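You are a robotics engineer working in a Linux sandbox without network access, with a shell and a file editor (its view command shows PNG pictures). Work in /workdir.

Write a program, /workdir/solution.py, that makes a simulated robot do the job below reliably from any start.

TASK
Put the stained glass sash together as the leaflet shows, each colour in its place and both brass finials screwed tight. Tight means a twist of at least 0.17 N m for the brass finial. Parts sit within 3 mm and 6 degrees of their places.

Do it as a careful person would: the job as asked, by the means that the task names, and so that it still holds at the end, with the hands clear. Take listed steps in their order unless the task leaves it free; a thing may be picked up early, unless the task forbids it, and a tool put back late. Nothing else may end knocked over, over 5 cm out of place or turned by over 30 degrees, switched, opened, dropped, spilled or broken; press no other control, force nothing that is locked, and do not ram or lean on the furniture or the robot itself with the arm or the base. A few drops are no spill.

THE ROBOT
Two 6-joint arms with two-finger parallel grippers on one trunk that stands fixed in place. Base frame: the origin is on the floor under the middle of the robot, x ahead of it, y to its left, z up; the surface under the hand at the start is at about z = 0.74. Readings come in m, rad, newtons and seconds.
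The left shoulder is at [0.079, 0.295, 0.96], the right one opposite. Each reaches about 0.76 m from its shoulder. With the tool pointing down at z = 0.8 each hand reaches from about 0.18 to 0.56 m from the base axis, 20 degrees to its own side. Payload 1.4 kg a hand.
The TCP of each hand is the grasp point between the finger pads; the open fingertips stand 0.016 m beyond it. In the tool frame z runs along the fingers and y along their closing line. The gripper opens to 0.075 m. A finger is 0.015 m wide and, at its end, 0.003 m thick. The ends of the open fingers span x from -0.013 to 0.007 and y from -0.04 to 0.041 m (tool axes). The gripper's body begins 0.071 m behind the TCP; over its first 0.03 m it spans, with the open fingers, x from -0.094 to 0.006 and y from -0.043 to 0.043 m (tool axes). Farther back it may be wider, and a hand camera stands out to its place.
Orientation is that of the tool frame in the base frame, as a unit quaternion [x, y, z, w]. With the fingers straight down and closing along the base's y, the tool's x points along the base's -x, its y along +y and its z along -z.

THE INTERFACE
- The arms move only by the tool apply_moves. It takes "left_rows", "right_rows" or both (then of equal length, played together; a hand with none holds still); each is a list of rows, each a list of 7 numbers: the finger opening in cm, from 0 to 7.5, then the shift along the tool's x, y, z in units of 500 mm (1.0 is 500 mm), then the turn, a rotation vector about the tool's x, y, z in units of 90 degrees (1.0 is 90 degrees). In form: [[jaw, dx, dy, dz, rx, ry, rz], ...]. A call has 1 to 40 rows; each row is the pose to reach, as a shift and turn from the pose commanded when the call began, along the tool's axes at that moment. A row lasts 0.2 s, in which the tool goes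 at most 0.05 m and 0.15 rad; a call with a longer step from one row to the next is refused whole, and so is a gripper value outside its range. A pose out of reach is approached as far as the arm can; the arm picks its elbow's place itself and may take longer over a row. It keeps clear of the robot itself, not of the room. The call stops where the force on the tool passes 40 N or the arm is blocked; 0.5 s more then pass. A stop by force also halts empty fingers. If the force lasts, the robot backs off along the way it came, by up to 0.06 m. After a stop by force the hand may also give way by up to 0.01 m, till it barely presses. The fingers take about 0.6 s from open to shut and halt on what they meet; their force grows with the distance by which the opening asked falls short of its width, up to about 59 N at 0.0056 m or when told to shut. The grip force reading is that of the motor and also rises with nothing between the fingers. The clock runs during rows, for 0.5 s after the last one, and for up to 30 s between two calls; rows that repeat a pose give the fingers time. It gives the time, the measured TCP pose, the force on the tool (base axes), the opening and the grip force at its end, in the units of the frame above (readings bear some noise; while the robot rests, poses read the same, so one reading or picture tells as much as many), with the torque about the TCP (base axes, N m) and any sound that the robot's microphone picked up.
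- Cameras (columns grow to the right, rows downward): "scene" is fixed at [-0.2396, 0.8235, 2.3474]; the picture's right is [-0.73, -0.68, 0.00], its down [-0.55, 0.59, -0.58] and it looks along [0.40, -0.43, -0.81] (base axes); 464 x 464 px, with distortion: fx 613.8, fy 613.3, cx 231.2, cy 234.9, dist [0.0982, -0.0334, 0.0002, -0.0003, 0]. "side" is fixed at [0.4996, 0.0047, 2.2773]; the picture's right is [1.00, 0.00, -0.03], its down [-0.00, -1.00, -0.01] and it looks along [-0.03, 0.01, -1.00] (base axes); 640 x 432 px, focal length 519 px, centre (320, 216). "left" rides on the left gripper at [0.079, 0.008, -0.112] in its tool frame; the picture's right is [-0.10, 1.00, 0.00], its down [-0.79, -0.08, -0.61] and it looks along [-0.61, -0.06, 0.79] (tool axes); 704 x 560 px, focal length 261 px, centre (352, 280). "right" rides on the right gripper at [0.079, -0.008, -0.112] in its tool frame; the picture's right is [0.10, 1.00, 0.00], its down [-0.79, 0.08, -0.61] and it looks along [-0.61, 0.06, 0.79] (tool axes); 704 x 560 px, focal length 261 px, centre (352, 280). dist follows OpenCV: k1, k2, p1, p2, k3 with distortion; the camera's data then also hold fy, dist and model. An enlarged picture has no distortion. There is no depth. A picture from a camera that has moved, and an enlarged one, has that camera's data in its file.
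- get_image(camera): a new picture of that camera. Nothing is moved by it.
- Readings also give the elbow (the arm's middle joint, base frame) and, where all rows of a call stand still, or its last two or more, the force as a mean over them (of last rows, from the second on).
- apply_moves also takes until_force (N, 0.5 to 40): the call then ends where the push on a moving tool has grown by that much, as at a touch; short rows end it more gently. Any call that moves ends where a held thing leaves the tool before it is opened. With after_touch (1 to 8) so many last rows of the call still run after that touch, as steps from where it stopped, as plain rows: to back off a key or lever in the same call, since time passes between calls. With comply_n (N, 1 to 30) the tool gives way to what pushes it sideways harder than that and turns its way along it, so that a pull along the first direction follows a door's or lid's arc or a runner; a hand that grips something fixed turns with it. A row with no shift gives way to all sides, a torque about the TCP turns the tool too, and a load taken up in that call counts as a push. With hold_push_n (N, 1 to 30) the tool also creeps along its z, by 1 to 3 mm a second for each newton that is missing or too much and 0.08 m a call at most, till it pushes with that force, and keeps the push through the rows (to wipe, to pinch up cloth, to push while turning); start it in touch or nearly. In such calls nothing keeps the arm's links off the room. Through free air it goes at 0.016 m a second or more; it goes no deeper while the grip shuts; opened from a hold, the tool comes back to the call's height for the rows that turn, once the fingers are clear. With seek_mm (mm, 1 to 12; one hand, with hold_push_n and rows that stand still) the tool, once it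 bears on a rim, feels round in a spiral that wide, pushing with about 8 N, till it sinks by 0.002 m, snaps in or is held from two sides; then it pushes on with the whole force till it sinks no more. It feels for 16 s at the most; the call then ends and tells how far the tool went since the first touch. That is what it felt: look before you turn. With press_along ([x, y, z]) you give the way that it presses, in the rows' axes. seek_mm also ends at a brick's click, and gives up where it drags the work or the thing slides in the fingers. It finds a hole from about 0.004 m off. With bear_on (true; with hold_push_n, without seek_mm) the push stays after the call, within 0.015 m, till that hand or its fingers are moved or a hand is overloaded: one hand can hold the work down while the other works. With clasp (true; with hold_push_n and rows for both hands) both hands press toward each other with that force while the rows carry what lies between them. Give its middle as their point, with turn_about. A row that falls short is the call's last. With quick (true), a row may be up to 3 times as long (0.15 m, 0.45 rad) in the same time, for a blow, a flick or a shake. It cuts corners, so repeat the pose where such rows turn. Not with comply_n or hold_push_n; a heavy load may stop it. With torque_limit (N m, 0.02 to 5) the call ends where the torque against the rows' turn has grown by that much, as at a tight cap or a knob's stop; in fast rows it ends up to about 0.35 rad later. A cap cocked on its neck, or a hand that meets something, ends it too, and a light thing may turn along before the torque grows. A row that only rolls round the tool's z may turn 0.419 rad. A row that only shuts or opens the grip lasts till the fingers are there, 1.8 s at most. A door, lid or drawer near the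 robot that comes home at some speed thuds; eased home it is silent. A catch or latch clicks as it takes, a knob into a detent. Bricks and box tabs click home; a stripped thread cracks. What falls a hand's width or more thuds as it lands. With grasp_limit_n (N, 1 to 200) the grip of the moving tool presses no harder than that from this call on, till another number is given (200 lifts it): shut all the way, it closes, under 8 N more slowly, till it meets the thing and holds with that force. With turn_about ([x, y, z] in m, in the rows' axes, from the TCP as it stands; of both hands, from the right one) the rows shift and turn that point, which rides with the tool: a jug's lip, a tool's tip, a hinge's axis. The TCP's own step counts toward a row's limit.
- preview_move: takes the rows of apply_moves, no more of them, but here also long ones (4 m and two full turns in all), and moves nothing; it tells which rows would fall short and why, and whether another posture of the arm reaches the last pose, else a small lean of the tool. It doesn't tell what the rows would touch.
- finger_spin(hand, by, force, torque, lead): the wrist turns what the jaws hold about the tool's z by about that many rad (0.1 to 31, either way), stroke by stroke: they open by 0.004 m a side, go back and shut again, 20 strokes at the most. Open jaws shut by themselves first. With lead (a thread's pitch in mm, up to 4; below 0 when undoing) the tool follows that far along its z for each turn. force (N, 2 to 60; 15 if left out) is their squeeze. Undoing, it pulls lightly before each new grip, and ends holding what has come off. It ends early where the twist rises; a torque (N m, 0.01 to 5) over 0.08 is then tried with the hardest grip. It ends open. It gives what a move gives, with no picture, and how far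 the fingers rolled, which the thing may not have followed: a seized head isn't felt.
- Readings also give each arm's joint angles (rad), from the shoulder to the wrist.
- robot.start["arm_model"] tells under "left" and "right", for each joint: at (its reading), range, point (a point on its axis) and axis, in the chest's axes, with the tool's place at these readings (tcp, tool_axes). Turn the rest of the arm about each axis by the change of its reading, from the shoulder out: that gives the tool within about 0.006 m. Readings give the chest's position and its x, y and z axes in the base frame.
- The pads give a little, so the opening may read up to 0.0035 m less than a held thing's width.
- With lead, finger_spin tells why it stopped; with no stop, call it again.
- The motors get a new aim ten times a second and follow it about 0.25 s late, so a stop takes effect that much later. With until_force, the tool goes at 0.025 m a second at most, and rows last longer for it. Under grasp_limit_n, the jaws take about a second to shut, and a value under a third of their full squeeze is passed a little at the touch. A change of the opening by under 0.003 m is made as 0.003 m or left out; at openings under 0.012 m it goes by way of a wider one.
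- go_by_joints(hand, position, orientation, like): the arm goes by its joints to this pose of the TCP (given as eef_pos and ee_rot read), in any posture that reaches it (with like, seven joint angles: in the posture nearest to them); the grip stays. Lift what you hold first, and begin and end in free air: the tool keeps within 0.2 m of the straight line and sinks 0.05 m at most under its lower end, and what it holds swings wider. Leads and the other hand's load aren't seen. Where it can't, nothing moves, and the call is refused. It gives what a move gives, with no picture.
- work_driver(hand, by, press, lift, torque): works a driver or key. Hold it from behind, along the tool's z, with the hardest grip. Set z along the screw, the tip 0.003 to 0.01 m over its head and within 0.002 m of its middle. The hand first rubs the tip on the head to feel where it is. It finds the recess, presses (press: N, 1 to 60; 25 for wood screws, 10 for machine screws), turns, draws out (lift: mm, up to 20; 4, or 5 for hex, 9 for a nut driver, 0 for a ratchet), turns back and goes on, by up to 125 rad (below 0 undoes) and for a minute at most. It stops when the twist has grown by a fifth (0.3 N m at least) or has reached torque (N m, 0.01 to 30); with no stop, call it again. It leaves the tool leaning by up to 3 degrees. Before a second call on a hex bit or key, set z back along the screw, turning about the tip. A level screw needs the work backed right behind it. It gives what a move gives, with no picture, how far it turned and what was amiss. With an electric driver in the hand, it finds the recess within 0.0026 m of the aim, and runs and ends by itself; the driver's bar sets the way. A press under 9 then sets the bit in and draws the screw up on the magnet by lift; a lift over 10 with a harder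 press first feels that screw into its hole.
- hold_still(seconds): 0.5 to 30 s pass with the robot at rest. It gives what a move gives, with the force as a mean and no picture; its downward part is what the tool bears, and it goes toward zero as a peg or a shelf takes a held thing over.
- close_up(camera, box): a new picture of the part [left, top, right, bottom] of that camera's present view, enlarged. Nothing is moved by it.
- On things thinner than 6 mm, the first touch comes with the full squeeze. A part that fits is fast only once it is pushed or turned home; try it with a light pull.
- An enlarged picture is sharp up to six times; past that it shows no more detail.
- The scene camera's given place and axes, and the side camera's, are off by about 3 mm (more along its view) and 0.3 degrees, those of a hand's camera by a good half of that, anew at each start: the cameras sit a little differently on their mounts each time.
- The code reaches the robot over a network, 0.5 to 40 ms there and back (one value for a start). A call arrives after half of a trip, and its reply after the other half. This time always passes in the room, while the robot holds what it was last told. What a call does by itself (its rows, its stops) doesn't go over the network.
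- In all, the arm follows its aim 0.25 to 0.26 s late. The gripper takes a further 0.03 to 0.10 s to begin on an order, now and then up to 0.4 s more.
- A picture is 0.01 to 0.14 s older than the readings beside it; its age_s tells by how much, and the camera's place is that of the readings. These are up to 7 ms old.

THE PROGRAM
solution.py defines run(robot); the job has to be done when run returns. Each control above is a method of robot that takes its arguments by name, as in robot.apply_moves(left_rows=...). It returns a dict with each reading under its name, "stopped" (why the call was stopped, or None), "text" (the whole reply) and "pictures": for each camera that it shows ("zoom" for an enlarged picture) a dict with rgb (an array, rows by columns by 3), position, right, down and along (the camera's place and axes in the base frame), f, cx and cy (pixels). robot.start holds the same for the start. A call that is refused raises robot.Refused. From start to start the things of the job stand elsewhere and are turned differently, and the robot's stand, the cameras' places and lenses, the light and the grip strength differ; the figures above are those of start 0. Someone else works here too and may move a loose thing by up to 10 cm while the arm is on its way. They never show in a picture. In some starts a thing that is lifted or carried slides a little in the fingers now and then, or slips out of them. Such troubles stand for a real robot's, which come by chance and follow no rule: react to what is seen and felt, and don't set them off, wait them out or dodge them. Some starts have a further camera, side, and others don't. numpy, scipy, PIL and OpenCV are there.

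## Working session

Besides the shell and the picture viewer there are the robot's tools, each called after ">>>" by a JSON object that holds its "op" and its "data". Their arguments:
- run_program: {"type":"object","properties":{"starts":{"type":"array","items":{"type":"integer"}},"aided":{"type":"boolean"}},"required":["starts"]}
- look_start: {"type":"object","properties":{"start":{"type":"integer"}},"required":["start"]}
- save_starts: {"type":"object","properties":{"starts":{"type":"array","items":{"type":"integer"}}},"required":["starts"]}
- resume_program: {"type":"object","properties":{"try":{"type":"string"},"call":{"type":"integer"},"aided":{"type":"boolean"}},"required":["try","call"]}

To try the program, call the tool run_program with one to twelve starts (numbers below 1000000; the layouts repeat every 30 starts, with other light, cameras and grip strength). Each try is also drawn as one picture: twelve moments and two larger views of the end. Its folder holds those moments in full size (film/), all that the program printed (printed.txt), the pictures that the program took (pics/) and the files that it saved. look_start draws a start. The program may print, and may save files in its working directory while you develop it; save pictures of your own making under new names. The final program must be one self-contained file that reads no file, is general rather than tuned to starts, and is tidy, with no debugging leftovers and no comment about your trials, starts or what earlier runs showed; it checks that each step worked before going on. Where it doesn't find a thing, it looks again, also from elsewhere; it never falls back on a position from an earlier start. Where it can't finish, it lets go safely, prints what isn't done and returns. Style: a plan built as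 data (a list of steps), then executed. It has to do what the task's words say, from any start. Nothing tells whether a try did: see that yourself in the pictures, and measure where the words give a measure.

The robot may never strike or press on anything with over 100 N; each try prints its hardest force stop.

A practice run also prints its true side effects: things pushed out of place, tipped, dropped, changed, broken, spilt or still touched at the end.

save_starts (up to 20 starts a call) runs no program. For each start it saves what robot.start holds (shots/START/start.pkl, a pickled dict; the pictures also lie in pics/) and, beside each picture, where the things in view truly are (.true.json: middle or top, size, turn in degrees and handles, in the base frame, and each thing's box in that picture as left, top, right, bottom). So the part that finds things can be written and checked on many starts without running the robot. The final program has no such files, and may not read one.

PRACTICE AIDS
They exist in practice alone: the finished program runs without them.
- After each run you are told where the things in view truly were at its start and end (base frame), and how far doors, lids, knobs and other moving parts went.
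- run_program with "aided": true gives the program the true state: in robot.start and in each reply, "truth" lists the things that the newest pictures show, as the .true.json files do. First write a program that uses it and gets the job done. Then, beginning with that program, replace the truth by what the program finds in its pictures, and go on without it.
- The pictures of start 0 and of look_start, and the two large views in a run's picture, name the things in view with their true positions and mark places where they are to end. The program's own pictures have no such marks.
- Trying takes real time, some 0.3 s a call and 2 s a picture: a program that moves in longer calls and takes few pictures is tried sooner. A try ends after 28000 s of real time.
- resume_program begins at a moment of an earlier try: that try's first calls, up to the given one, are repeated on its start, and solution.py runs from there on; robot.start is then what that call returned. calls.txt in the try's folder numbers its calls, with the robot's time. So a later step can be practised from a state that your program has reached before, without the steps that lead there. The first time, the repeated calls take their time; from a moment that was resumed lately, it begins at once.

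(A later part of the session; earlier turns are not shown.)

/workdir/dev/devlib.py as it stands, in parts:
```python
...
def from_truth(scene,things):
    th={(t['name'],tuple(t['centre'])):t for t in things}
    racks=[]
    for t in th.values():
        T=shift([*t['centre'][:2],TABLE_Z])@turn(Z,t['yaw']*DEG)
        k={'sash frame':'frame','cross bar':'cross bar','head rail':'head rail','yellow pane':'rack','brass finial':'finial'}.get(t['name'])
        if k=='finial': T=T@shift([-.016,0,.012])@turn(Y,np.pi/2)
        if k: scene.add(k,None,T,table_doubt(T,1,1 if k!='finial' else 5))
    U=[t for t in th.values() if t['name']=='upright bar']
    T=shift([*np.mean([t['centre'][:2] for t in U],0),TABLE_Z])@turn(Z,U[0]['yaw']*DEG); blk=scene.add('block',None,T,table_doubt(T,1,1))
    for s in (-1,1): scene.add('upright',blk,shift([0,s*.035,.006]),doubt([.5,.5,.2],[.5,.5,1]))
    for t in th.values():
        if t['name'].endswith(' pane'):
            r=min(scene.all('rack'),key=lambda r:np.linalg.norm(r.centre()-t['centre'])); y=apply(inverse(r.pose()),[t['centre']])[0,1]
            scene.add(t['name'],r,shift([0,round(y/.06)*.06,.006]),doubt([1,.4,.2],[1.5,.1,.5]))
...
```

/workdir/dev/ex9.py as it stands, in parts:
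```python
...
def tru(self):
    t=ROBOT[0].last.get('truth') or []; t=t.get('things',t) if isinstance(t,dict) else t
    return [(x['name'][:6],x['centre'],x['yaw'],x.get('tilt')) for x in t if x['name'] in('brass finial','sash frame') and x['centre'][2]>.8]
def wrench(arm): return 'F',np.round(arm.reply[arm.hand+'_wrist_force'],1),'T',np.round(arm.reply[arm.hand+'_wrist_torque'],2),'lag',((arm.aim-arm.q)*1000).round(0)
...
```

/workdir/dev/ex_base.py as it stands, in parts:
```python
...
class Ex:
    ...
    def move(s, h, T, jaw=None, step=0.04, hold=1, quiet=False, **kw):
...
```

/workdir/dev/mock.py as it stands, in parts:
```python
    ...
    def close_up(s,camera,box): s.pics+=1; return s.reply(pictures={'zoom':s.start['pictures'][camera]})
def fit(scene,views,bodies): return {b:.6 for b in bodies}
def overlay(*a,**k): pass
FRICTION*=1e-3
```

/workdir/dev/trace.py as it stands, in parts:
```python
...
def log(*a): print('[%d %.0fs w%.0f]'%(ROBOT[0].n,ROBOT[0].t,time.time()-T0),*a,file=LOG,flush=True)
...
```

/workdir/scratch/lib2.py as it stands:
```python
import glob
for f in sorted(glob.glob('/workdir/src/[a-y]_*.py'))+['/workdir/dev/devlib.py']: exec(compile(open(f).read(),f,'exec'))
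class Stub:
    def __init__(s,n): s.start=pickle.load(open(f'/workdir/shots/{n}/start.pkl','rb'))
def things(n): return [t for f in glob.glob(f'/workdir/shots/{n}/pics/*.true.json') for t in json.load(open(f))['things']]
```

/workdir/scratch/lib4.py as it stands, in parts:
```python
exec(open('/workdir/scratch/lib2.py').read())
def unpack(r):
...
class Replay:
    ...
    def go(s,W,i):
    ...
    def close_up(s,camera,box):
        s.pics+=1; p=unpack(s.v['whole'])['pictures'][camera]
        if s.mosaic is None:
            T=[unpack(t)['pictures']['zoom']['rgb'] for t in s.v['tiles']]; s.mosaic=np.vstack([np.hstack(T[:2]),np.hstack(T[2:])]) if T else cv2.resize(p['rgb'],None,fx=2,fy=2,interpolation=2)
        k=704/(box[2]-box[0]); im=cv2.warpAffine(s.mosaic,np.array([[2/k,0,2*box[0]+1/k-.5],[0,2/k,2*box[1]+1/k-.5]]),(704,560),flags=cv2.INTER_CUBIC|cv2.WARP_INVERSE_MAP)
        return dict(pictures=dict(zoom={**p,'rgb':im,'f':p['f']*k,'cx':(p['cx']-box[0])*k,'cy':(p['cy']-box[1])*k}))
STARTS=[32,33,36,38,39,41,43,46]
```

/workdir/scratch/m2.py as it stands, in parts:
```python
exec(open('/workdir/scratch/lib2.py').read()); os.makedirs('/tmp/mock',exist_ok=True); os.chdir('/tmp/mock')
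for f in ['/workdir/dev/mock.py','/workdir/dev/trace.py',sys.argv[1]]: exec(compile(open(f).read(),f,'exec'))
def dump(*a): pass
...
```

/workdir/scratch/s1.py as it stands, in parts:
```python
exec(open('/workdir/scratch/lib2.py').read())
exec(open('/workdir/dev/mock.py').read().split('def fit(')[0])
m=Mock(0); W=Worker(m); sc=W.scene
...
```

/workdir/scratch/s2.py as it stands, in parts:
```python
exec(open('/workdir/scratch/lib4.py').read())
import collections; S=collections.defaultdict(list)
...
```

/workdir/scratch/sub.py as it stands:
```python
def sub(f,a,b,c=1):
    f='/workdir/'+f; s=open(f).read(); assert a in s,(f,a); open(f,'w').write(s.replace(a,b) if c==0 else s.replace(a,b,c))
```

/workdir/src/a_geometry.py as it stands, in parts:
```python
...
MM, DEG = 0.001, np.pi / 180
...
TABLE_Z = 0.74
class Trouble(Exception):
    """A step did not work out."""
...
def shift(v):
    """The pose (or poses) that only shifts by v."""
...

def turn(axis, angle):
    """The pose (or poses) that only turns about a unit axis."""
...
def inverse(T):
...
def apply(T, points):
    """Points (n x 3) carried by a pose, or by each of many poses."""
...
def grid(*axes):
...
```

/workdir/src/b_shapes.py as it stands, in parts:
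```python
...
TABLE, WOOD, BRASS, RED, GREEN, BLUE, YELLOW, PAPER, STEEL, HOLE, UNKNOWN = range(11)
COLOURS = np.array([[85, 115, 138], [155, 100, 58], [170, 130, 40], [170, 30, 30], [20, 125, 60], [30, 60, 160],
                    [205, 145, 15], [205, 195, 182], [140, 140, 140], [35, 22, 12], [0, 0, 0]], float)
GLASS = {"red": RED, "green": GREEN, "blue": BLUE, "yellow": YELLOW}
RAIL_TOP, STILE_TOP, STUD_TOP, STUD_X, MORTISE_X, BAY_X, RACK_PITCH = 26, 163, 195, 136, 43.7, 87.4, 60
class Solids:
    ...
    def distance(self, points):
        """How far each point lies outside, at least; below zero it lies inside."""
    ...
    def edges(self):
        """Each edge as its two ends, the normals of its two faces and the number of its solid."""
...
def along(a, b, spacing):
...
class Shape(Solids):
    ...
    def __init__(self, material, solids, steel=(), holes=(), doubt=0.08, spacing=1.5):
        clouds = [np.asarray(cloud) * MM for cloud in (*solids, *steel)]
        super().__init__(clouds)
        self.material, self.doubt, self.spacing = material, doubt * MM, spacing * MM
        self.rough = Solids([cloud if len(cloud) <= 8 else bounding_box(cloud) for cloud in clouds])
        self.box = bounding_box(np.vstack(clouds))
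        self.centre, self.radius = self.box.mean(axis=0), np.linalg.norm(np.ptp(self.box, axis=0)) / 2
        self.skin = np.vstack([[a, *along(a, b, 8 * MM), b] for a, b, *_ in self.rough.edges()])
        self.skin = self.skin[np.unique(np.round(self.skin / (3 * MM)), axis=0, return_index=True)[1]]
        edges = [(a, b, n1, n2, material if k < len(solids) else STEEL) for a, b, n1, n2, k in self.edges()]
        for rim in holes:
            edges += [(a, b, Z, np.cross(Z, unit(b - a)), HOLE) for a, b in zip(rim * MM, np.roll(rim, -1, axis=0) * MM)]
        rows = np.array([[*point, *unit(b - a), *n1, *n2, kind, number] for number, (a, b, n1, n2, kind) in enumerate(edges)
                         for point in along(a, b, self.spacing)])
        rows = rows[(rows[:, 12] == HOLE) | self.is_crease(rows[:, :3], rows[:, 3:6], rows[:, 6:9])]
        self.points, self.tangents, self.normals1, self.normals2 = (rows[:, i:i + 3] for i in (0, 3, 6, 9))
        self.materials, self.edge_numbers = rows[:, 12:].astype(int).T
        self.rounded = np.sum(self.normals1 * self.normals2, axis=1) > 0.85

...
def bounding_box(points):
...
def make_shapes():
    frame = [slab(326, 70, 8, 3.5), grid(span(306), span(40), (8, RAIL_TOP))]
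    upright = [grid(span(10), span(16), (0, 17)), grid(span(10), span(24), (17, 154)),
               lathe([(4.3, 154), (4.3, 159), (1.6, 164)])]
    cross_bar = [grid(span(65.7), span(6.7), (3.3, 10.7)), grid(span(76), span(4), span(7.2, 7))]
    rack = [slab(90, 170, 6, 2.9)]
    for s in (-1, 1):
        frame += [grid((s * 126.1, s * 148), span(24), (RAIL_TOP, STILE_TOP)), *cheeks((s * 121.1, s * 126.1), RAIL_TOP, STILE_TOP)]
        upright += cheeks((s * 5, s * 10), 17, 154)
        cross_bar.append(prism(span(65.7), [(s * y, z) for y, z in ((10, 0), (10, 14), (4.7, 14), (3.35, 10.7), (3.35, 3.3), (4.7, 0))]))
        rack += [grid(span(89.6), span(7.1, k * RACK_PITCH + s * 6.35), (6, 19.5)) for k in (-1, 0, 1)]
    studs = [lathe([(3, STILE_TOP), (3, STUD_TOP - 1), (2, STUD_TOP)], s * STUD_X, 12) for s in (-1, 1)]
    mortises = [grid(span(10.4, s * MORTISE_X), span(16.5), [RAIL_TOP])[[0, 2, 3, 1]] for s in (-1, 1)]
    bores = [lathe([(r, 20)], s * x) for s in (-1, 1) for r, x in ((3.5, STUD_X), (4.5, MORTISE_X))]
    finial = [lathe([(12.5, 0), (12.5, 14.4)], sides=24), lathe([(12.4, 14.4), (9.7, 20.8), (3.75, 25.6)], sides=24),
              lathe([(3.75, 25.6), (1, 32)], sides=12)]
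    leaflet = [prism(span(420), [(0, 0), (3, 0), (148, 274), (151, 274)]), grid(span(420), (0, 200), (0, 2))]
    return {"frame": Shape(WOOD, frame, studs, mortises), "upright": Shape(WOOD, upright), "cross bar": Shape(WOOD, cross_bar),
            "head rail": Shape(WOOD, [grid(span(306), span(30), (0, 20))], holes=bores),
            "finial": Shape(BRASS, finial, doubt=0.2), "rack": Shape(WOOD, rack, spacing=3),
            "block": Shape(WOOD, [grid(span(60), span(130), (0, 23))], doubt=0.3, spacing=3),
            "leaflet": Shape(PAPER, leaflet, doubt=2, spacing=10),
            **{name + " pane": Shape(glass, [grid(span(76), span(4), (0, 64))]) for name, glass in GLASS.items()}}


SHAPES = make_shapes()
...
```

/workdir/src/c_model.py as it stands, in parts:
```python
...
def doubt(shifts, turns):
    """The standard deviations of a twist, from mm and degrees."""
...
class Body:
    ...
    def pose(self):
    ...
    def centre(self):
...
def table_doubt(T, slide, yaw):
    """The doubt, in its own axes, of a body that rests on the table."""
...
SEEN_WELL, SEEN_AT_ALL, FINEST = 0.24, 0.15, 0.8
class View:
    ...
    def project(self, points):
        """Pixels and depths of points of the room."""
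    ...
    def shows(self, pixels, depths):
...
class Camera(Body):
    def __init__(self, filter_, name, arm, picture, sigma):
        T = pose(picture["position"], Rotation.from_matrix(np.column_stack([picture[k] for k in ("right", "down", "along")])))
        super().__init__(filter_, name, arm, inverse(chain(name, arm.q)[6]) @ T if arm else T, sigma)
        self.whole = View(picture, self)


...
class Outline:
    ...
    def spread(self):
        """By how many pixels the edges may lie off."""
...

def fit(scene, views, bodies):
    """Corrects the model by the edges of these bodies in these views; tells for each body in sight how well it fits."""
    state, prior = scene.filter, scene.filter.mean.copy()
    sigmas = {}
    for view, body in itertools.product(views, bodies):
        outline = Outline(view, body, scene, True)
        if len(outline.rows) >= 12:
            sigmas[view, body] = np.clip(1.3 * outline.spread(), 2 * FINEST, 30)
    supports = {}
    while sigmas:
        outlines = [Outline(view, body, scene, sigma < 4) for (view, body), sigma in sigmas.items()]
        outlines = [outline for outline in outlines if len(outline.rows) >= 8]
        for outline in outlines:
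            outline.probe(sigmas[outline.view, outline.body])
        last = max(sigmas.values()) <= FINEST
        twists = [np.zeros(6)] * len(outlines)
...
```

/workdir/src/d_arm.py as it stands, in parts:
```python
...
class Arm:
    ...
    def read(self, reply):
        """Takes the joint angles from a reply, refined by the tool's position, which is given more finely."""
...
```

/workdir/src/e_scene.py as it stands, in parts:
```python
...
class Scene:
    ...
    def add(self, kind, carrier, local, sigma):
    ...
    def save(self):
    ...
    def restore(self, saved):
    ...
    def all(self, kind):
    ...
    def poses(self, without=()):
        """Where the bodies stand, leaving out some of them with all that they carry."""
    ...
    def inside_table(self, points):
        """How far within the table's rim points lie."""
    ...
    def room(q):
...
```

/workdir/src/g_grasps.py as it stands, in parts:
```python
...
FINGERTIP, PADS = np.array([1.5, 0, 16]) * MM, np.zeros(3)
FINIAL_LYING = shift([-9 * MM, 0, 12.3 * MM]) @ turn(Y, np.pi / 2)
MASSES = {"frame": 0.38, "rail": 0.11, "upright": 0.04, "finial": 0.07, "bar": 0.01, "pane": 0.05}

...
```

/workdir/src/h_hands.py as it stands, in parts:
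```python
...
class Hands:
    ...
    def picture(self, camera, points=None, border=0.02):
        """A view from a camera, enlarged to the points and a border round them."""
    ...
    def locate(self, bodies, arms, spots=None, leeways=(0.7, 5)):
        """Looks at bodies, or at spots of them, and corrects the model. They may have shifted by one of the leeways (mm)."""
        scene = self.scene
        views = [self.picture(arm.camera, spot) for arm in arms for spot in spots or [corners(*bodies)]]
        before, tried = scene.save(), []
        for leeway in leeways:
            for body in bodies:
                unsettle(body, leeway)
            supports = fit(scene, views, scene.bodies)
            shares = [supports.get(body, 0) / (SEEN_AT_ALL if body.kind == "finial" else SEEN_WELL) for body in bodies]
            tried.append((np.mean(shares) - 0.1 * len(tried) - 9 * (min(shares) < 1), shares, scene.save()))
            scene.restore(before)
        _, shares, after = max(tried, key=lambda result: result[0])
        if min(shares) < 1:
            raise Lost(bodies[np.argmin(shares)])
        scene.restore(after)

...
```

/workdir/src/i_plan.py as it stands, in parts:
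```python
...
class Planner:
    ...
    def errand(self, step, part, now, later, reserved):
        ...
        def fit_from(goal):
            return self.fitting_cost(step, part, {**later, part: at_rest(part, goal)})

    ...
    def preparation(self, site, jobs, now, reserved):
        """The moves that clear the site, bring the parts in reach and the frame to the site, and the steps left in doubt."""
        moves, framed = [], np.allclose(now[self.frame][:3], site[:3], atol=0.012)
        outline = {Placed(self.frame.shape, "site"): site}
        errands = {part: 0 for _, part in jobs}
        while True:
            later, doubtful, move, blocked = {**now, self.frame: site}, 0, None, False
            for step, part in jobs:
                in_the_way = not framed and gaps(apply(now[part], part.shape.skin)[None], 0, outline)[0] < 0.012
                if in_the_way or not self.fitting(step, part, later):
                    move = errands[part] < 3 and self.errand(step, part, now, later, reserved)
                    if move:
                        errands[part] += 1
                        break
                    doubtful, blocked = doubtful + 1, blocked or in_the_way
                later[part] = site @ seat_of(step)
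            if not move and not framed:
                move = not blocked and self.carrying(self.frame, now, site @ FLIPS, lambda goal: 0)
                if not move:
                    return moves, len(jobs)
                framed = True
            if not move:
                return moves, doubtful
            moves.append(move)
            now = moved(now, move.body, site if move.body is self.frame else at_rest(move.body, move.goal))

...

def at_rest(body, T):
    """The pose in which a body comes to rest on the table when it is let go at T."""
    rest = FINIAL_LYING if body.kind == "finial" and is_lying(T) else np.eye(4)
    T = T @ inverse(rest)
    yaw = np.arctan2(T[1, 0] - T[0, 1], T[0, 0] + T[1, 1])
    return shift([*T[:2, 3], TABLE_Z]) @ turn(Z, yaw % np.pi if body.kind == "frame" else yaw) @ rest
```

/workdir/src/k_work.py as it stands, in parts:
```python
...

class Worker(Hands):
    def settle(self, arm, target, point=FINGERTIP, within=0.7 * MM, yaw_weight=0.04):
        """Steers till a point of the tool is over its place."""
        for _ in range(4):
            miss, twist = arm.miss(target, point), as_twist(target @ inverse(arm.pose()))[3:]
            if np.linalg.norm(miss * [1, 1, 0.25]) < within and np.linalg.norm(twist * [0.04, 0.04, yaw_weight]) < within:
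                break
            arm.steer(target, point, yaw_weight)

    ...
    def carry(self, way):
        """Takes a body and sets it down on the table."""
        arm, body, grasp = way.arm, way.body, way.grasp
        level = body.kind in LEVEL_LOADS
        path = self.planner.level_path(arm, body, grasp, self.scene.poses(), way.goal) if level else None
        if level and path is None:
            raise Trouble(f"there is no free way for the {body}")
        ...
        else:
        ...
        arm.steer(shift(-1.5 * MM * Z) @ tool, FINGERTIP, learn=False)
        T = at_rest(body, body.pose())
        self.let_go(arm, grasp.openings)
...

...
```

View /tmp/a.png

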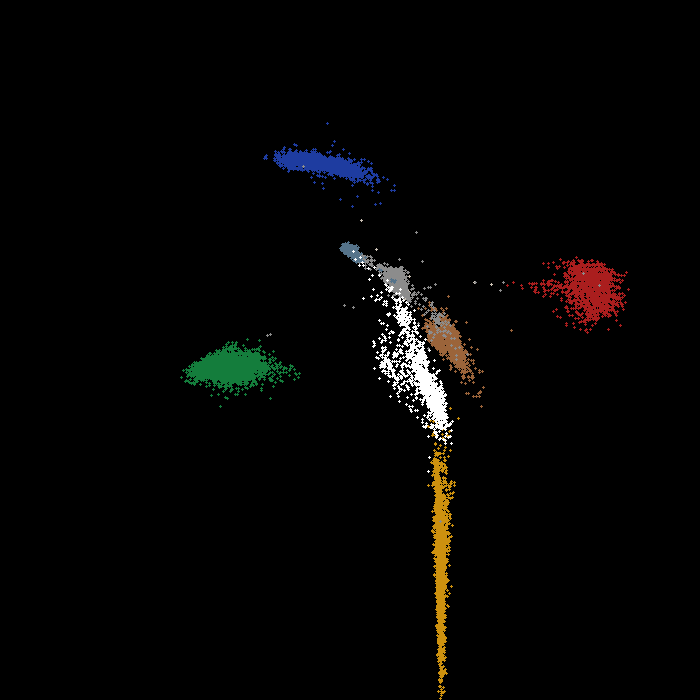

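```bash
cd /workdir && cat > src/f_search.py <<'EOF'


# ---------------------------------------------------------------------------------------------------------------------
# Searching. Pixels are sorted by their hue, as log(red / green) and log(blue / green) less those of the table; a group of
# parts is then tried at many poses against the pixels that no known body explains.

HUES = np.array([[TABLE, 0, 0], [TABLE, 0.08, -0.07], [PAPER, 0.22, -0.14], [PAPER, 0.34, -0.27], [WOOD, 0.52, -0.46],
                 [WOOD, 0.66, -0.62], [BRASS, 0.18, -0.4], [BRASS, 0.22, -0.6], [BRASS, 0.38, -0.66], [BRASS, 0.5, -0.98],
                 [YELLOW, 0.53, -1.35], [RED, 1.35, -0.2], [GREEN, -0.6, -0.65], [BLUE, -0.15, 0.45]])
FINIAL_LYING = shift([-9 * MM, 0, 12.3 * MM]) @ turn(Y, np.pi / 2)
RESTS = {"finial": [FINIAL_LYING, np.eye(4)],
         "cross bar": [np.eye(4), shift([0, 7 * MM, 10 * MM]) @ turn(X, np.pi / 2)],
         "head rail": [np.eye(4), shift([0, 10 * MM, 15 * MM]) @ turn(X, np.pi / 2)],
         "upright": [shift([-85 * MM, 0, 10 * MM]) @ turn(Y, np.pi / 2), shift([0, 85 * MM, 12 * MM]) @ turn(X, np.pi / 2)],
         **{colour + " pane": [shift([0, 32 * MM, 2 * MM]) @ turn(X, np.pi / 2)] for colour in GLASS}}
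CONTENTS = {"rack": [("blue pane", shift([0, k * RACK_PITCH * MM, 6 * MM])) for k in (-1, 0, 1)],
            "block": [("upright", shift([0, s * 35 * MM, 6 * MM])) for s in (-1, 1)]}


def log_colours(view):
    logs = np.log(cv2.blur(view.rgb, (3, 3)) + np.float32(8))
    return logs - logs[..., [1]] * [1, 0, 1]


def at_points(view, image, points, outside):
    """What an image of a view holds at points of the room."""
    pixels, depths = view.project(points)
    column, row = np.moveaxis(np.clip(np.rint(pixels), 0, view.size - 1).astype(int), -1, 0)
    return np.where(view.shows(pixels, depths), image[row, column], outside)


def table_colour(view):
    points = grid(np.arange(0.3, 0.6, 0.01), np.arange(-0.5, 0.5, 0.01), [TABLE_Z])
    colours = np.column_stack([at_points(view, channel, points, np.nan) for channel in np.moveaxis(log_colours(view), -1, 0)])
    colours = colours[~np.isnan(colours[:, 0])]
    return np.median(colours[np.argsort(colours[:, 0] - colours[:, 2])[:len(colours) // 2]], axis=0)


def materials_in(view):
    """The material of each pixel. What is grey and dark may be the robot, and so may hide anything."""
    colours = log_colours(view) - view.camera.table_colour
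    labels = HUES[cdist(colours[..., ::2].reshape(-1, 2), HUES[:, 1:]).argmin(axis=1), 0].astype(np.uint8).reshape(colours.shape[:2])
    return np.where((labels == PAPER) & (colours[..., 1] < 0.15), np.uint8(UNKNOWN), labels)


def unexplained(view, labels, poses):
    """The materials of the pixels, with those of the bodies at these poses blanked out."""
    covered = np.zeros_like(labels)
    for body, T in poses.items():
        for hull in body.shape.rough.hulls:
            pixels, depths = view.project(apply(T, hull.points))
            if depths.min() > 0.03 and body.kind != "leaflet":
                cv2.fillConvexPoly(covered, cv2.convexHull(np.rint(pixels).astype(np.int32)), 1)
    size = 2 * int(view.f / 130) + 1
    return np.where((cv2.dilate(covered, np.ones((size, size))) > 0) & (labels != TABLE), np.uint8(UNKNOWN), labels)


def table_outline(marks):
    """The rim of the table, as lines, from the spots of SPOTS that have shown its colour."""
    top = cv2.morphologyEx(marks.astype(np.uint8), cv2.MORPH_OPEN, np.ones((5, 5)))
    _, pieces, sizes, _ = cv2.connectedComponentsWithStats(top)
    return ConvexHull(SPOTS[pieces == 1 + sizes[1:, -1].argmax(), :2]).equations


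SPOTS = grid(np.arange(0.1, 1.2, 0.01), np.arange(-1, 1, 0.01), [TABLE_Z]).reshape(110, 200, 3)


class Template:
    """Points in a group of parts at rest, which should show their materials, and points on the table round it, which shouldn't."""

    def __init__(self, parts):
        self.parts, (base, rest) = parts, parts[0]
        self.material = SHAPES[base].material
        self.inner = [(SHAPES[kind].material, apply(T, SHAPES[kind].inner)) for kind, T in parts]
        self.corners = np.vstack([apply(T, SHAPES[kind].box) for kind, T in parts])
        foot = bounding_box(apply(rest, SHAPES[base].box))[[0, 2, 6, 4]] * [1, 1, 0]
        self.middle, self.radius = foot.mean(axis=0), np.linalg.norm(np.ptp(foot, axis=0)) / 2
        foot += np.sign(foot - self.middle) * 0.014
        self.ring = np.vstack([along(a, b, self.radius / 3) for a, b in zip(foot, np.roll(foot, 1, axis=0))])

    def scores(self, view, maps, spots, yaws):
        """How well the pixels bear out each pose, by spot and yaw; 1 at best."""
        def mean(image, points):
            turned = apply(turn(Z, yaws), points)
            return np.vstack([at_points(view, image, some[:, None, None] + turned, 0).mean(axis=-1)
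                              for some in np.array_split(spots, 1 + len(spots) * turned.size // 1000000)])

        inside = np.mean([mean(maps[material], points) for material, points in self.inner], axis=0)
        return inside - 0.7 * mean(np.maximum(maps[self.material], 0), self.ring)

    def search(self, view, labels, middle, reach, yaws=None):
        """The best few poses within a reach of a spot, each with its score."""
        maps = {}
        for material, _ in self.inner:
            matching = np.isin(labels, list(GLASS.values()) if material in GLASS.values() else material)
            maps[material] = cv2.GaussianBlur(np.where(matching, 1, -1.0 * np.isin(labels, (TABLE, PAPER))), (0, 0), view.f / 260)
        step = max(self.radius / 14, min(4 * MM, reach / 8))
        yaws = np.arange(0, 2 * np.pi, step / self.radius) if yaws is None else yaws
        spots = middle + grid(*[np.arange(-reach, reach, step)] * 2, [0])
        size = int(view.f * self.radius) | 1
        near = cv2.dilate(np.uint8(maps[self.material] > 0.3), np.ones((size, size)))
        spots = spots[(at_points(view, near, spots + 0.01 * Z, 0) > 0) & (spots[:, 0] > 0.15) & (spots[:, 0] < 0.95)]
        found = []
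        if len(spots):
            scores = self.scores(view, maps, spots, yaws)
            for _ in range(4):
                k, j = np.unravel_index(scores.argmax(), scores.shape)
                fine_spots, fine_yaws = spots[k] + step / 3 * grid(range(-3, 4), range(-3, 4), [0]), yaws[j] + np.linspace(-1, 1, 7) * step / self.radius
                fine = self.scores(view, maps, fine_spots, fine_yaws)
                best = np.unravel_index(fine.argmax(), fine.shape)
                found.append((fine[best], shift(fine_spots[best[0]]) @ turn(Z, fine_yaws[best[1]])))
                scores[np.linalg.norm(spots - spots[k], axis=1) < max(0.025, self.radius / 4)] = -1
                if scores.max() < 0:
                    break
        return found


def glass_of(view, labels, T):
    """The kind of the pane that stands at T."""
    seen = at_points(view, labels, apply(T, grid(np.linspace(-0.03, 0.03, 15), [0], np.linspace(0.04, 0.06, 6))), UNKNOWN)
    return max(GLASS, key=lambda colour: np.sum(seen == GLASS[colour])) + " pane"
EOF
cat > src/j_survey.py <<'EOF'


# ---------------------------------------------------------------------------------------------------------------------
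# Finding the things on the table.

THINGS = ["frame", "rack", "rack", "block", "head rail", "leaflet"] + 3 * ["cross bar"] + 2 * ["finial"]
LOOKOUTS = np.array([[0.1, -0.3, 1.7, 1.5, np.pi / 2, 0], [0.6, 0, 1.45, 1.5, np.pi / 2, 0], [-0.1, 0.45, 1, 1.5, np.pi / 2, -0.5],
                     [-0.35, 0.05, 1.35, 1.5, np.pi / 2, -0.2], [0.9, 0.4, 1.05, 1.5, np.pi / 2, -0.5],
                     [-0.3, 0.5, 0.95, 1.5, np.pi / 2, 0.6], [0.3, 0.5, 0.95, 1.5, np.pi / 2, 0.4]])
LIKELY, PROVEN = 0.3, 0.4


class Surveyor(Hands):
    def overview(self, arm):
        """A whole view from a hand's camera, fitted to the known bodies, and the materials of its pixels."""
        view = self.picture(arm.camera)
        if arm.camera.table_colour is None:
            arm.camera.table_colour = table_colour(view)
        fit(self.scene, [view], self.scene.bodies)
        return view, materials_in(view)

    def prove(self, template, view, T):
        """Looks closely at a likely pose, and adds the group to the scene if its edges are there. Gives its bodies."""
        scene, before = self.scene, self.scene.save()
        close = self.picture(view.camera, apply(T, template.corners))
        labels = materials_in(close)
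        if template.radius < 0.05:
            T = (template.search(close, unexplained(close, labels, scene.poses()), T[:3, 3], 0.012) or [(0, T)])[0][1]
        (kind, rest), *contents = template.parts
        group = [scene.add(kind, None, at_rest(kind, T @ rest), table_doubt(rest, 25, 12))]
        for kind, local in contents:
            kind = glass_of(close, labels, group[0].pose() @ local) if kind.endswith("pane") else kind
            group.append(scene.add(kind, group[0], local, doubt([1, 0.4, 0.2], [1.2, 0.4, 1])))
        supports = fit(scene, [view, close], scene.bodies, within=min(0.012, template.radius / 8))
        if min(supports.get(body, 0) / (0.7 if body.kind == "finial" else 1) for body in group) > PROVEN:
            return group
        scene.restore(before)
        return []

    def find(self, template, view, labels, middle=np.array([0.55, 0, TABLE_Z]), reach=0.75):
        for score, T in template.search(view, unexplained(view, labels, self.scene.poses()), middle, reach):
            group = score > LIKELY and self.prove(template, view, T)
            if group:
                return group
        return []

    def survey(self):
        """Looks from one place after another till every thing is found."""
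        missing, marks = list(THINGS), np.zeros(SPOTS.shape[:2], bool)
        for number, (posture, arm) in enumerate(itertools.product(LOOKOUTS, self.arms)):
            self.travel(arm, posture)
            view, labels = self.overview(arm)
            for kind in dict.fromkeys(missing):
                template = Template([(kind, RESTS.get(kind, [np.eye(4)])[0]), *CONTENTS.get(kind, [])])
                while kind in missing and (self.scene.bodies or kind == "frame" or number) and self.find(template, view, labels):
                    missing.remove(kind)
            if self.scene.bodies:
                marks |= at_points(view, labels, SPOTS, UNKNOWN) == TABLE
            if number >= 3 and not missing:
                break
        if missing:
            raise Trouble("not found: " + ", ".join(missing))
        self.scene.table = table_outline(marks)
EOF
cat > /tmp/e.py <<'EOF'
exec(open('/workdir/scratch/sub.py').read())
sub('src/g_grasps.py','FINIAL_LYING = shift([-9 * MM, 0, 12.3 * MM]) @ turn(Y, np.pi / 2)\n','')
sub('src/b_shapes.py','''        self.skin = np.vstack([[a,''','''        inner = np.random.default_rng(0).uniform(self.box[0], self.box[-1], (4000, 3))
        self.inner = inner[self.distance(inner) < 0][:int(30 + 400 * self.radius)]
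        self.skin = np.vstack([[a,''')
f='src/c_model.py'
sub(f,'self.whole = View(picture, self)','self.whole, self.table_colour = View(picture, self), None')
sub(f,'def fit(scene, views, bodies):','def fit(scene, views, bodies, within=np.inf):')
sub(f,'np.clip(1.3 * outline.spread(), 2 * FINEST, 30)','np.clip(min(1.3 * outline.spread(), within * outline.scale.mean()), 2 * FINEST, 30)')
sub(f,'''in itertools.product(views, bodies):
        outline''','''in itertools.product(views, [body for body in bodies if body.kind != "leaflet"]):
        outline''')
f='src/i_plan.py'
s=open('/workdir/'+f).read(); i=s.index('\n\ndef at_rest('); open('/workdir/'+f,'w').write(s[:i])
for f in ('src/i_plan.py','src/k_work.py'):
    s=open('/workdir/'+f).read().replace('at_rest(part,','at_rest(part.kind,').replace('at_rest(body,','at_rest(body.kind,').replace('at_rest(move.body,','at_rest(move.body.kind,'); open('/workdir/'+f,'w').write(s)
sub('src/f_search.py','''

def log_colours''','''

def at_rest(kind, T):
    """The pose in which a body comes to rest on the table when it is let go at T."""
    rest = max(RESTS.get(kind, [np.eye(4)]), key=lambda rest: abs(rest[2, :3] @ T[2, :3]))
    rest = turn(X, np.pi * (rest[2, :3] @ T[2, :3] < 0)) @ rest
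    T = T @ inverse(rest)
    yaw = np.arctan2(T[1, 0] - T[0, 1], T[0, 0] + T[1, 1])
    T = shift([*T[:2, 3], 0]) @ turn(Z, yaw % np.pi if kind == "frame" else yaw) @ rest
    return shift((TABLE_Z - apply(T, SHAPES[kind].box)[:, 2].min()) * Z) @ T


def log_colours''')
sub('dev/trace.py','def fit(scene,views,bodies):\n    r=_fit(scene,views,bodies)','def fit(scene,views,bodies,**k):\n    r=_fit(scene,views,bodies,**k)')
sub('dev/mock.py','def fit(scene,views,bodies)','def fit(scene,views,bodies,**k)')
sub('src/k_work.py','class Worker(Hands)','class Worker(Surveyor)')
EOF
python /tmp/e.py; cat > scratch/s3.py <<'EOF'
exec(open('/workdir/scratch/lib4.py').read())
V=int(os.environ.get('V',0))
def err(r,kind,T):
    c=apply(T,[SHAPES[kind].centre])[0]; nm={'frame':'sash frame','finial':'brass finial','rack':'yellow pane','upright':'upright bar'}.get(kind,kind)
    C=[np.array(t['centre']) for t in r.things if t['name']==nm]
    if kind=='block': C=[np.mean([t['centre'] for t in r.things if t['name']=='upright bar'],0)]
    return min([np.linalg.norm((x-c)[:2]) for x in C],default=0)*1000
_fit=fit; LAST=[0]
def fit(*a,**k): LAST[0]=_fit(*a,**k); return LAST[0]
_search=Template.search; SC={}
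def search(s,*a,**k):
    f=_search(s,*a,**k); SC.update({T.tobytes():x for x,T in f}); return f
Template.search=search
_prove=Surveyor.prove
def prove(s,t,v,T):
    known=set(s.scene.bodies); g=_prove(s,t,v,T); k=t.parts[0][0]
    print(' %s%s(%.2f e%.0f %s%s)'%('+' if g else '-',k[:2],SC[T.tobytes()],err(r,k,T@t.parts[0][1]),'/'.join('%.0f'%(100*x) for b,x in LAST[0].items() if b not in known),' e%.0f'%err(r,k,g[0].pose()) if g else ''),end='') if V else 0
    return g
Surveyor.prove=prove
for n in list(map(int,sys.argv[1:])) or STARTS:
    r=Replay(n); W=Worker(r); I=iter(range(8)); t=time.time()
    def travel(arm,q):
        i=next(I); r.go(W,i); V and print('\n v%d'%i,end='')
    W.travel=travel
    try: W.survey(); ok='ok'
    except (Trouble,StopIteration) as e: ok='FAIL '+repr(e)
    print('\n' if V else '',n,ok,'views',8-len(list(I)),'pics',r.pics,'%.0fs'%(time.time()-t),' '.join('%s%.0f'%(b.kind[:2],err(r,b.kind,b.pose())) for b in W.scene.bodies),[b.pose()[:2,3].round(2) for b in W.scene.all('leaflet')])
    if V>1:
        ims=[]
        for i in (0,1):
            a=r.go(W,i); v,l=W.overview(a); im=overlay(W.scene,v)
            if W.scene.table is not None:
                for p in v.project(SPOTS[abs(W.scene.inside_table(SPOTS))<.004])[0]: cv2.circle(im,(int(p[0]),int(p[1])),1,(255,255,255),-1)
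            ims.append(np.hstack([im[:400],COLOURS[l][:400].astype(np.uint8)])[::-1,::-1,::-1])
        cv2.imwrite('/tmp/a.png',np.vstack(ims))
EOF
V=2 OMP_NUM_THREADS=1 python scratch/s3.py 32
```

```text
 v0 +fr(0.95 e10 61 e3) +ra(0.63 e1 60/51/55/56 e7) +ra(0.62 e15 49/48/54/47 e10) +bl(0.85 e8 63/62/44 e4) +he(0.99 e7 62 e1) -le(0.77 e0 ) -le(0.75 e0 ) -le(0.72 e0 ) -le(0.72 e0 ) -cr(0.78 e424 3) -cr(0.77 e2 29) -cr(0.74 e306 2) -cr(0.73 e507 0) -fi(0.74 e7 18) -fi(0.57 e10 18)
 v1 -le(0.72 e0 ) -le(0.70 e0 ) -le(0.66 e0 ) -le(0.65 e0 ) -cr(0.92 e506 3) -cr(0.89 e517 3) -cr(0.83 e3 39) -cr(0.81 e539 0) +fi(0.67 e8 28 e14) -fi(0.58 e427 1) -fi(0.50 e424 10) -fi(0.37 e434 5) -fi(0.36 e452 10)
 v2 -le(0.57 e0 ) -le(0.60 e0 ) -le(0.54 e0 ) -le(0.54 e0 ) -cr(0.84 e9 34) -cr(0.75 e406 6) -cr(0.76 e293 6) -cr(0.74 e538 3) -fi(0.60 e10 23) -fi(0.59 e433 4) -fi(0.31 e435 7)
 v3 -le(0.53 e0 ) -le(0.50 e0 ) -le(0.53 e0 ) -le(0.51 e0 ) -cr(0.84 e8 38) -cr(0.75 e257 5) -cr(0.72 e351 4) -cr(0.67 e283 1) -fi(0.47 e548 8) -fi(0.44 e442 6) -fi(0.36 e632 3)
 v4 -le(0.72 e0 ) -le(0.68 e0 ) -le(0.67 e0 ) -le(0.66 e0 ) -cr(0.94 e12 31) -cr(0.88 e13 36) -cr(0.83 e362 ) -cr(0.79 e411 ) +fi(0.77 e16 31 e9)
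 v5 -le(0.68 e0 ) -le(0.66 e0 ) -le(0.63 e0 ) -le(0.64 e0 ) -cr(0.93 e515 4) -cr(0.89 e530 3) -cr(0.88 e11 40) -cr(0.87 e10 40)
 v6 -le(0.70 e0 ) -le(0.70 e0 ) -le(0.65 e0 ) -le(0.64 e0 ) -cr(0.93 e10 23) -cr(0.94 e12 22) -cr(0.93 e11 20) -cr(0.82 e330 1)
 v7 -le(0.70 e0 ) -le(0.68 e0 ) -le(0.67 e0 ) -le(0.64 e0 ) -cr(0.96 e621 5) -cr(0.93 e513 3) -cr(0.91 e642 4) -cr(0.90 e670 1)
 32 FAIL StopIteration() views 8 pics 91 118s fr10 ra9 gr8 ye9 bl8 ra12 re13 ye12 bl12 bl7 up7 up7 he10 fi15 fi8 []
```

View /tmp/a.png

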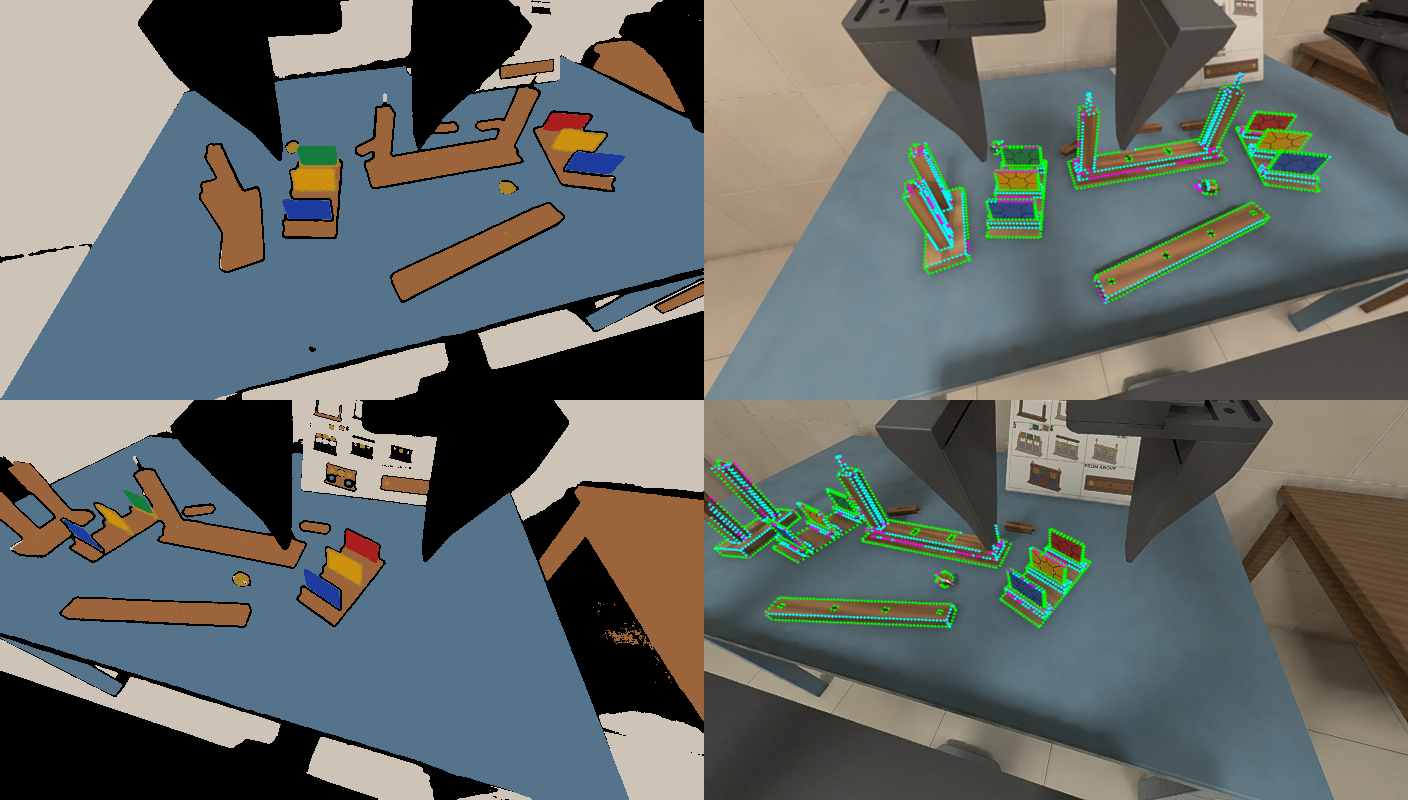

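```bash
cd /workdir && cat > /tmp/e.py <<'EOF'
exec(open('/workdir/scratch/sub.py').read())
f='src/f_search.py'
sub(f,'''        inside = np.mean([mean(maps[material], points) for material, points in self.inner], axis=0)
        return inside - 0.7 * mean(np.maximum(maps[self.material], 0), self.ring)

    def search(self, view, labels, middle, reach, yaws=None):
        """The best few poses within a reach of a spot, each with its score."""
        maps = {}
''','''        return np.mean([mean(maps[material], points) for material, points in self.inner], axis=0) - mean(maps[TABLE], self.ring)

    def search(self, scene, view, labels, middle=np.array([0.55, 0, TABLE_Z]), reach=0.75):
        """The best few poses within a reach of a spot, each with its score."""
        labels = unexplained(view, labels, scene.poses())
        maps = {TABLE: 0.7 * np.isin(labels, (self.material, PAPER))}
''')
sub(f,'''        yaws = np.arange(0, 2 * np.pi, step / self.radius) if yaws is None else yaws
        spots = middle + grid(*[np.arange(-reach, reach, step)] * 2, [0])
''','''        spots, yaws = middle + grid(*[np.arange(-reach, reach, step)] * 2, [0]), np.arange(0, 2 * np.pi, step / self.radius)
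''')
sub(f,'''(spots[:, 0] > 0.15) & (spots[:, 0] < 0.95)]''','''(spots[:, 0] < 0.95) & (scene.inside_table(spots) > self.radius ** 2 * 2)]''')
sub(f,'''        self.middle, self.radius = foot.mean(axis=0), np.linalg.norm(np.ptp(foot, axis=0)) / 2
        foot += np.sign(foot - self.middle) * 0.014''','''        self.radius = np.linalg.norm(np.ptp(foot, axis=0)) / 2
        foot += np.sign(foot - foot.mean(axis=0)) * 0.014''')
f='src/j_survey.py'
sub(f,"template.search(close, unexplained(close, labels, scene.poses()), T[:3, 3], 0.012)","template.search(scene, close, labels, T[:3, 3], 0.012)")
sub(f,'''if min(supports.get(body, 0) / (0.7 if body.kind == "finial" else 1) for body in group) > PROVEN:''','''if min(certainty(supports, body) for body in group) > PROVEN:''')
sub(f,'LIKELY, PROVEN = 0.3, 0.4','LIKELY, PROVEN = 0.35, 1.3')
sub(f,'''labels, middle=np.array([0.55, 0, TABLE_Z]), reach=0.75):
        for score, T in template.search(view, unexplained(view, labels, self.scene.poses()), middle, reach):''','''labels, *region):
        for score, T in template.search(self.scene, view, labels, *region):''')
sub(f,', "leaflet"]',']')
s=open('/workdir/'+f).read(); i=s.index('        missing, marks =')
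s=s[:i]+'''        scene, missing, leaflets, marks = self.scene, list(THINGS), [], np.zeros(SPOTS.shape[:2], bool)
        for number, (posture, arm) in enumerate(itertools.product(LOOKOUTS, self.arms)):
            self.travel(arm, posture)
            view, labels = self.overview(arm)
            scene.table = table_outline(marks | (at_points(view, labels, SPOTS, UNKNOWN) == TABLE))
            for kind in dict.fromkeys(missing):
                template = Template([(kind, RESTS.get(kind, [np.eye(4)])[0]), *CONTENTS.get(kind, [])])
                while kind in missing and (template.radius > 0.05 or scene.bodies) and self.find(template, view, labels):
                    missing.remove(kind)
            if scene.bodies:
                marks |= at_points(view, labels, SPOTS, UNKNOWN) == TABLE
                scene.table = table_outline(marks)
                leaflets += Template([("leaflet", np.eye(4))]).search(scene, view, labels)[:1]
            if number >= 3 and not missing:
                break
        if missing:
            raise Trouble("not found: " + ", ".join(missing))
        if leaflets:
            scene.add("leaflet", None, max(leaflets, key=lambda found: found[0])[1], doubt(0, 0))
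'''
open('/workdir/'+f,'w').write(s)
sub('src/h_hands.py','''supports.get(body, 0) / (SEEN_AT_ALL if body.kind == "finial" else SEEN_WELL)''','certainty(supports, body)')
sub('src/c_model.py','''def fit(scene''','''def certainty(supports, body):
    """From 1 on, a body counts as seen. Brass mirrors what is round it, and so shows fewer of its edges."""
    return supports.get(body, 0) / (SEEN_AT_ALL if body.kind == "finial" else SEEN_WELL)


def fit(scene''')
sub('scratch/lib4.py','k=704/(box[2]-box[0]);','k=min(2.5,704/(box[2]-box[0])); box=[np.clip((box[0]+box[2])/2-352/k,0,704-704/k),np.clip((box[1]+box[3])/2-280/k,0,560-560/k)];')
sub('scratch/s3.py',"' '.join('%s%.0f'%(b.kind[:2],err(r,b.kind,b.pose())) for b in W.scene.bodies)","' '.join('%s%.0f'%(b.kind[:2],err(r,b.kind,b.pose()))+yawerr(r,b) for b in W.scene.bodies)")
sub('scratch/s3.py',"_fit=fit;","""def yawerr(r,b):
    if b.kind!='finial': return ''
    t=min([t for t in r.things if t['name']=='brass finial'],key=lambda t:np.linalg.norm(b.centre()-t['centre'])); z=b.pose()[:3,2]
    return '<%.0f>'%((np.arctan2(z[1],z[0])/DEG-t['yaw']+180)%360-180)
_fit=fit;""")
sub('scratch/s3.py',"            if W.scene.table is not None:","""            for b in W.scene.all('leaflet'):
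                for p in v.project(apply(b.pose(),b.shape.skin))[0]: cv2.circle(im,(int(p[0]),int(p[1])),1,(255,0,0),-1)
            if W.scene.table is not None:""")
sub('scratch/s3.py',"ims.append(np.hstack([im[:400],COLOURS[l][:400].astype(np.uint8)])[::-1,::-1,::-1])","ims.append(im[:400][::-1,::-1,::-1])")
sub('scratch/s3.py',"cv2.imwrite('/tmp/a.png',np.vstack(ims))","cv2.imwrite('/tmp/s%d.png'%n,np.hstack(ims))")
EOF
python /tmp/e.py; export OMP_NUM_THREADS=1; (V=2 python scratch/s3.py 32 33 36 38 > /tmp/o1 2>&1 & V=2 python scratch/s3.py 39 41 43 46 > /tmp/o2 2>&1; wait); cat /tmp/o1 /tmp/o2 | cut -c1-330
```

```text
 v0 +fr(0.96 e6 62 e2) +ra(0.63 e1 68/63/63/58 e0) +ra(0.63 e9 63/60/61/60 e5) +bl(0.85 e10 55/64/64 e4) +he(0.96 e2 67 e5) +cr(0.79 e8 54 e7) -cr(0.77 e502 5) +cr(0.73 e8 59 e9) -cr(0.76 e503 6) -cr(0.68 e329 13) -cr(0.60 e362 4) -cr(0.68 e506 ) +fi(0.75 e9 30 e6) +fi(0.57 e12 21 e14)
 v1 +cr(0.85 e2 52 e6)
 v2
 v3
 32 ok views 4 pics 19 50s fr9 ra6 gr6 ye6 bl6 ra12 re13 ye11 bl11 bl4 up5 up4 he7 cr10 cr8 fi4<131> fi12<179> cr8 le0 [array([ 0.72, -0.16])]

 v0 +fr(0.45 e8 68 e6) +ra(0.62 e5 72/73/65/61 e4) +ra(0.65 e4 64/55/52/65 e3) -bl(0.66 e317 10/8/12) -bl(0.66 e313 8/17/12) -bl(0.61 e328 16/53/4) -bl(0.57 e311 0/13/13) +he(0.96 e4 59 e2) +cr(0.86 e8 61 e8) -cr(0.61 e350 15) -cr(0.60 e256 16) +cr(0.59 e9 62 e8) -cr(0.61 e349 13) -cr(0.62 e260 16) -cr(0.56 e222 14) -cr(0.56 e34
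 v1 -bl(0.66 e34 8/47/23) -bl(0.62 e54 39/14/28) -bl(0.61 e36 23/12/46) +bl(0.58 e6 49/59/63 e11) -cr(0.75 e326 7) -cr(0.62 e345 5) -cr(0.52 e214 14) -cr(0.49 e326 15) -fi(0.61 e235 13) -fi(0.41 e248 14) +fi(0.45 e223 22 e227)
 v2 -cr(0.55 e228 19) -cr(0.50 e311 19) -cr(0.42 e246 20) -cr(0.43 e201 9)
 v3 +cr(0.89 e18 50 e16)
 33 ok views 4 pics 41 61s fr14 ra15 bl15 ye15 gr15 ra12 bl12 ye13 re12 he15 cr13 cr14 fi17<-107> bl16 up16 up16 fi226<-154> cr16 le0 [array([ 0.67, -0.16])]

 v0 +fr(0.77 e71 35 e58) +ra(0.62 e24 61/60/61/67 e32) +ra(0.58 e81 57/59/60/65 e79) +bl(0.83 e30 66/68/60 e27) +he(0.95 e35 71 e33) +cr(0.93 e45 62 e45) +cr(0.83 e65 54 e68) -cr(0.79 e457 2) -cr(0.80 e436 10) -cr(0.72 e476 3) -cr(0.72 e451 8) +fi(0.85 e8 50 e7) +fi(0.59 e60 51 e64)
 v1 -cr(0.72 e367 27) -cr(0.65 e214 23) -cr(0.61 e347 ) -cr(0.60 e238 17)
 v2 +cr(0.89 e27 51 e28)
 v3
 36 ok views 4 pics 22 58s fr37 ra17 gr20 ye17 bl15 ra30 re32 ye30 bl28 bl17 up18 up17 he13 cr19 cr28 fi10<-20> fi32<-175> cr24 le0 [array([0.81, 0.61])]

 v0 +fr(0.83 e51 66 e25) +ra(0.61 e10 71/68/61/72 e11) +bl(0.86 e7 61/63/57 e8) +he(0.97 e26 71 e21) +cr(0.79 e35 56 e34) -cr(0.56 e129 16) +cr(0.39 e30 58 e30) -cr(0.55 e129 17) +fi(0.65 e25 57 e26) +fi(0.53 e26 33 e26)
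 v1 +ra(0.60 e25 63/63/68/62 e23) +cr(0.84 e26 65 e24)
 v2
 v3
 38 ok views 4 pics 16 29s fr15 ra10 gr12 ye10 bl8 bl9 up9 up8 he12 cr17 cr16 fi14<8> fi14<69> ra18 re20 ye18 bl18 cr20 le0 [array([ 0.61, -0.41])]

 v0 -fr(0.73 e73 19) +fr(0.70 e38 63 e20) +ra(0.61 e34 56/48/55/60 e33) +ra(0.57 e20 59/59/58/66 e19) +bl(0.83 e24 64/66/57 e19) +he(0.98 e26 69 e23) +cr(0.96 e24 54 e38) +cr(0.93 e13 59 e22) -cr(0.51 e50 27) +cr(0.39 e45 63 e64) +fi(0.91 e25 39 e23)
 v1 -fi(0.61 e650 14) +fi(0.51 e653 25 e661)
 v2
 v3
 39 ok views 4 pics 17 32s fr29 ra47 re50 ye47 bl44 ra24 gr28 ye24 bl20 bl19 up21 up17 he30 cr31 cr12 cr42 fi13<-6> fi662<-0> le0 [array([ 0.7 , -0.21])]

 v0 +fr(0.88 e29 65 e4) +ra(0.59 e8 60/60/63/58 e4) +bl(0.90 e5 58/55/52 e1) -he(0.42 e82 14) -he(0.43 e108 8) +cr(0.94 e1 61 e6) -cr(0.90 e255 19) -cr(0.87 e282 16) -cr(0.81 e372 18) -cr(0.81 e316 13) +fi(0.67 e11 46 e23) +fi(0.43 e9 44 e9)
 v1 +ra(0.57 e4 64/59/60/64 e3) +he(0.99 e4 72 e5) +cr(0.82 e6 60 e6) +cr(0.78 e8 54 e6)
 v2
 v3
 41 ok views 4 pics 20 35s fr3 ra3 gr3 ye4 bl3 bl3 up3 up4 cr3 fi11<-178> fi6<17> ra4 re3 ye4 bl3 he4 cr4 cr3 le0 [array([ 0.85, -0.32])]

 v0 +fr(0.93 e8 64 e6) +ra(0.64 e11 65/60/63/66 e7) +ra(0.64 e8 62/64/56/54 e7) +bl(0.74 e4 68/68/59 e4) +he(0.98 e8 71 e3) +cr(0.94 e3 65 e4) +cr(0.93 e1 65 e2) -cr(0.82 e691 9) -cr(0.73 e740 6) -cr(0.74 e740 17) -cr(0.74 e550 9) +fi(0.84 e2 54 e1) +fi(0.83 e16 59 e20)
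 v1 +cr(0.84 e5 55 e6)
 v2
 v3
 43 ok views 4 pics 18 45s fr5 ra5 gr7 ye6 bl5 ra6 bl6 ye6 re7 bl5 up5 up6 he2 cr2 cr4 fi2<-39> fi16<178> cr6 le0 [array([ 0.83, -0.5 ])]

 v0 +fr(0.82 e40 67 e6) +ra(0.64 e6 46/63/65/61 e3) +ra(0.47 e10 60/59/60/54 e10) +bl(0.77 e3 60/55/62 e0) +he(0.97 e10 70 e4) +cr(0.92 e2 56 e4) +cr(0.88 e15 52 e10) +cr(0.60 e1 61 e2) +fi(0.83 e9 28 e11) +fi(0.85 e4 56 e5)
 v1
 v2
 v3
 46 ok views 4 pics 14 31s fr2 ra2 gr2 ye2 bl4 ra3 re2 ye2 bl3 bl2 up1 up2 he2 cr2 cr3 cr2 fi7<-96> fi1<-26> le0 [array([ 0.8 , -0.29])]
```

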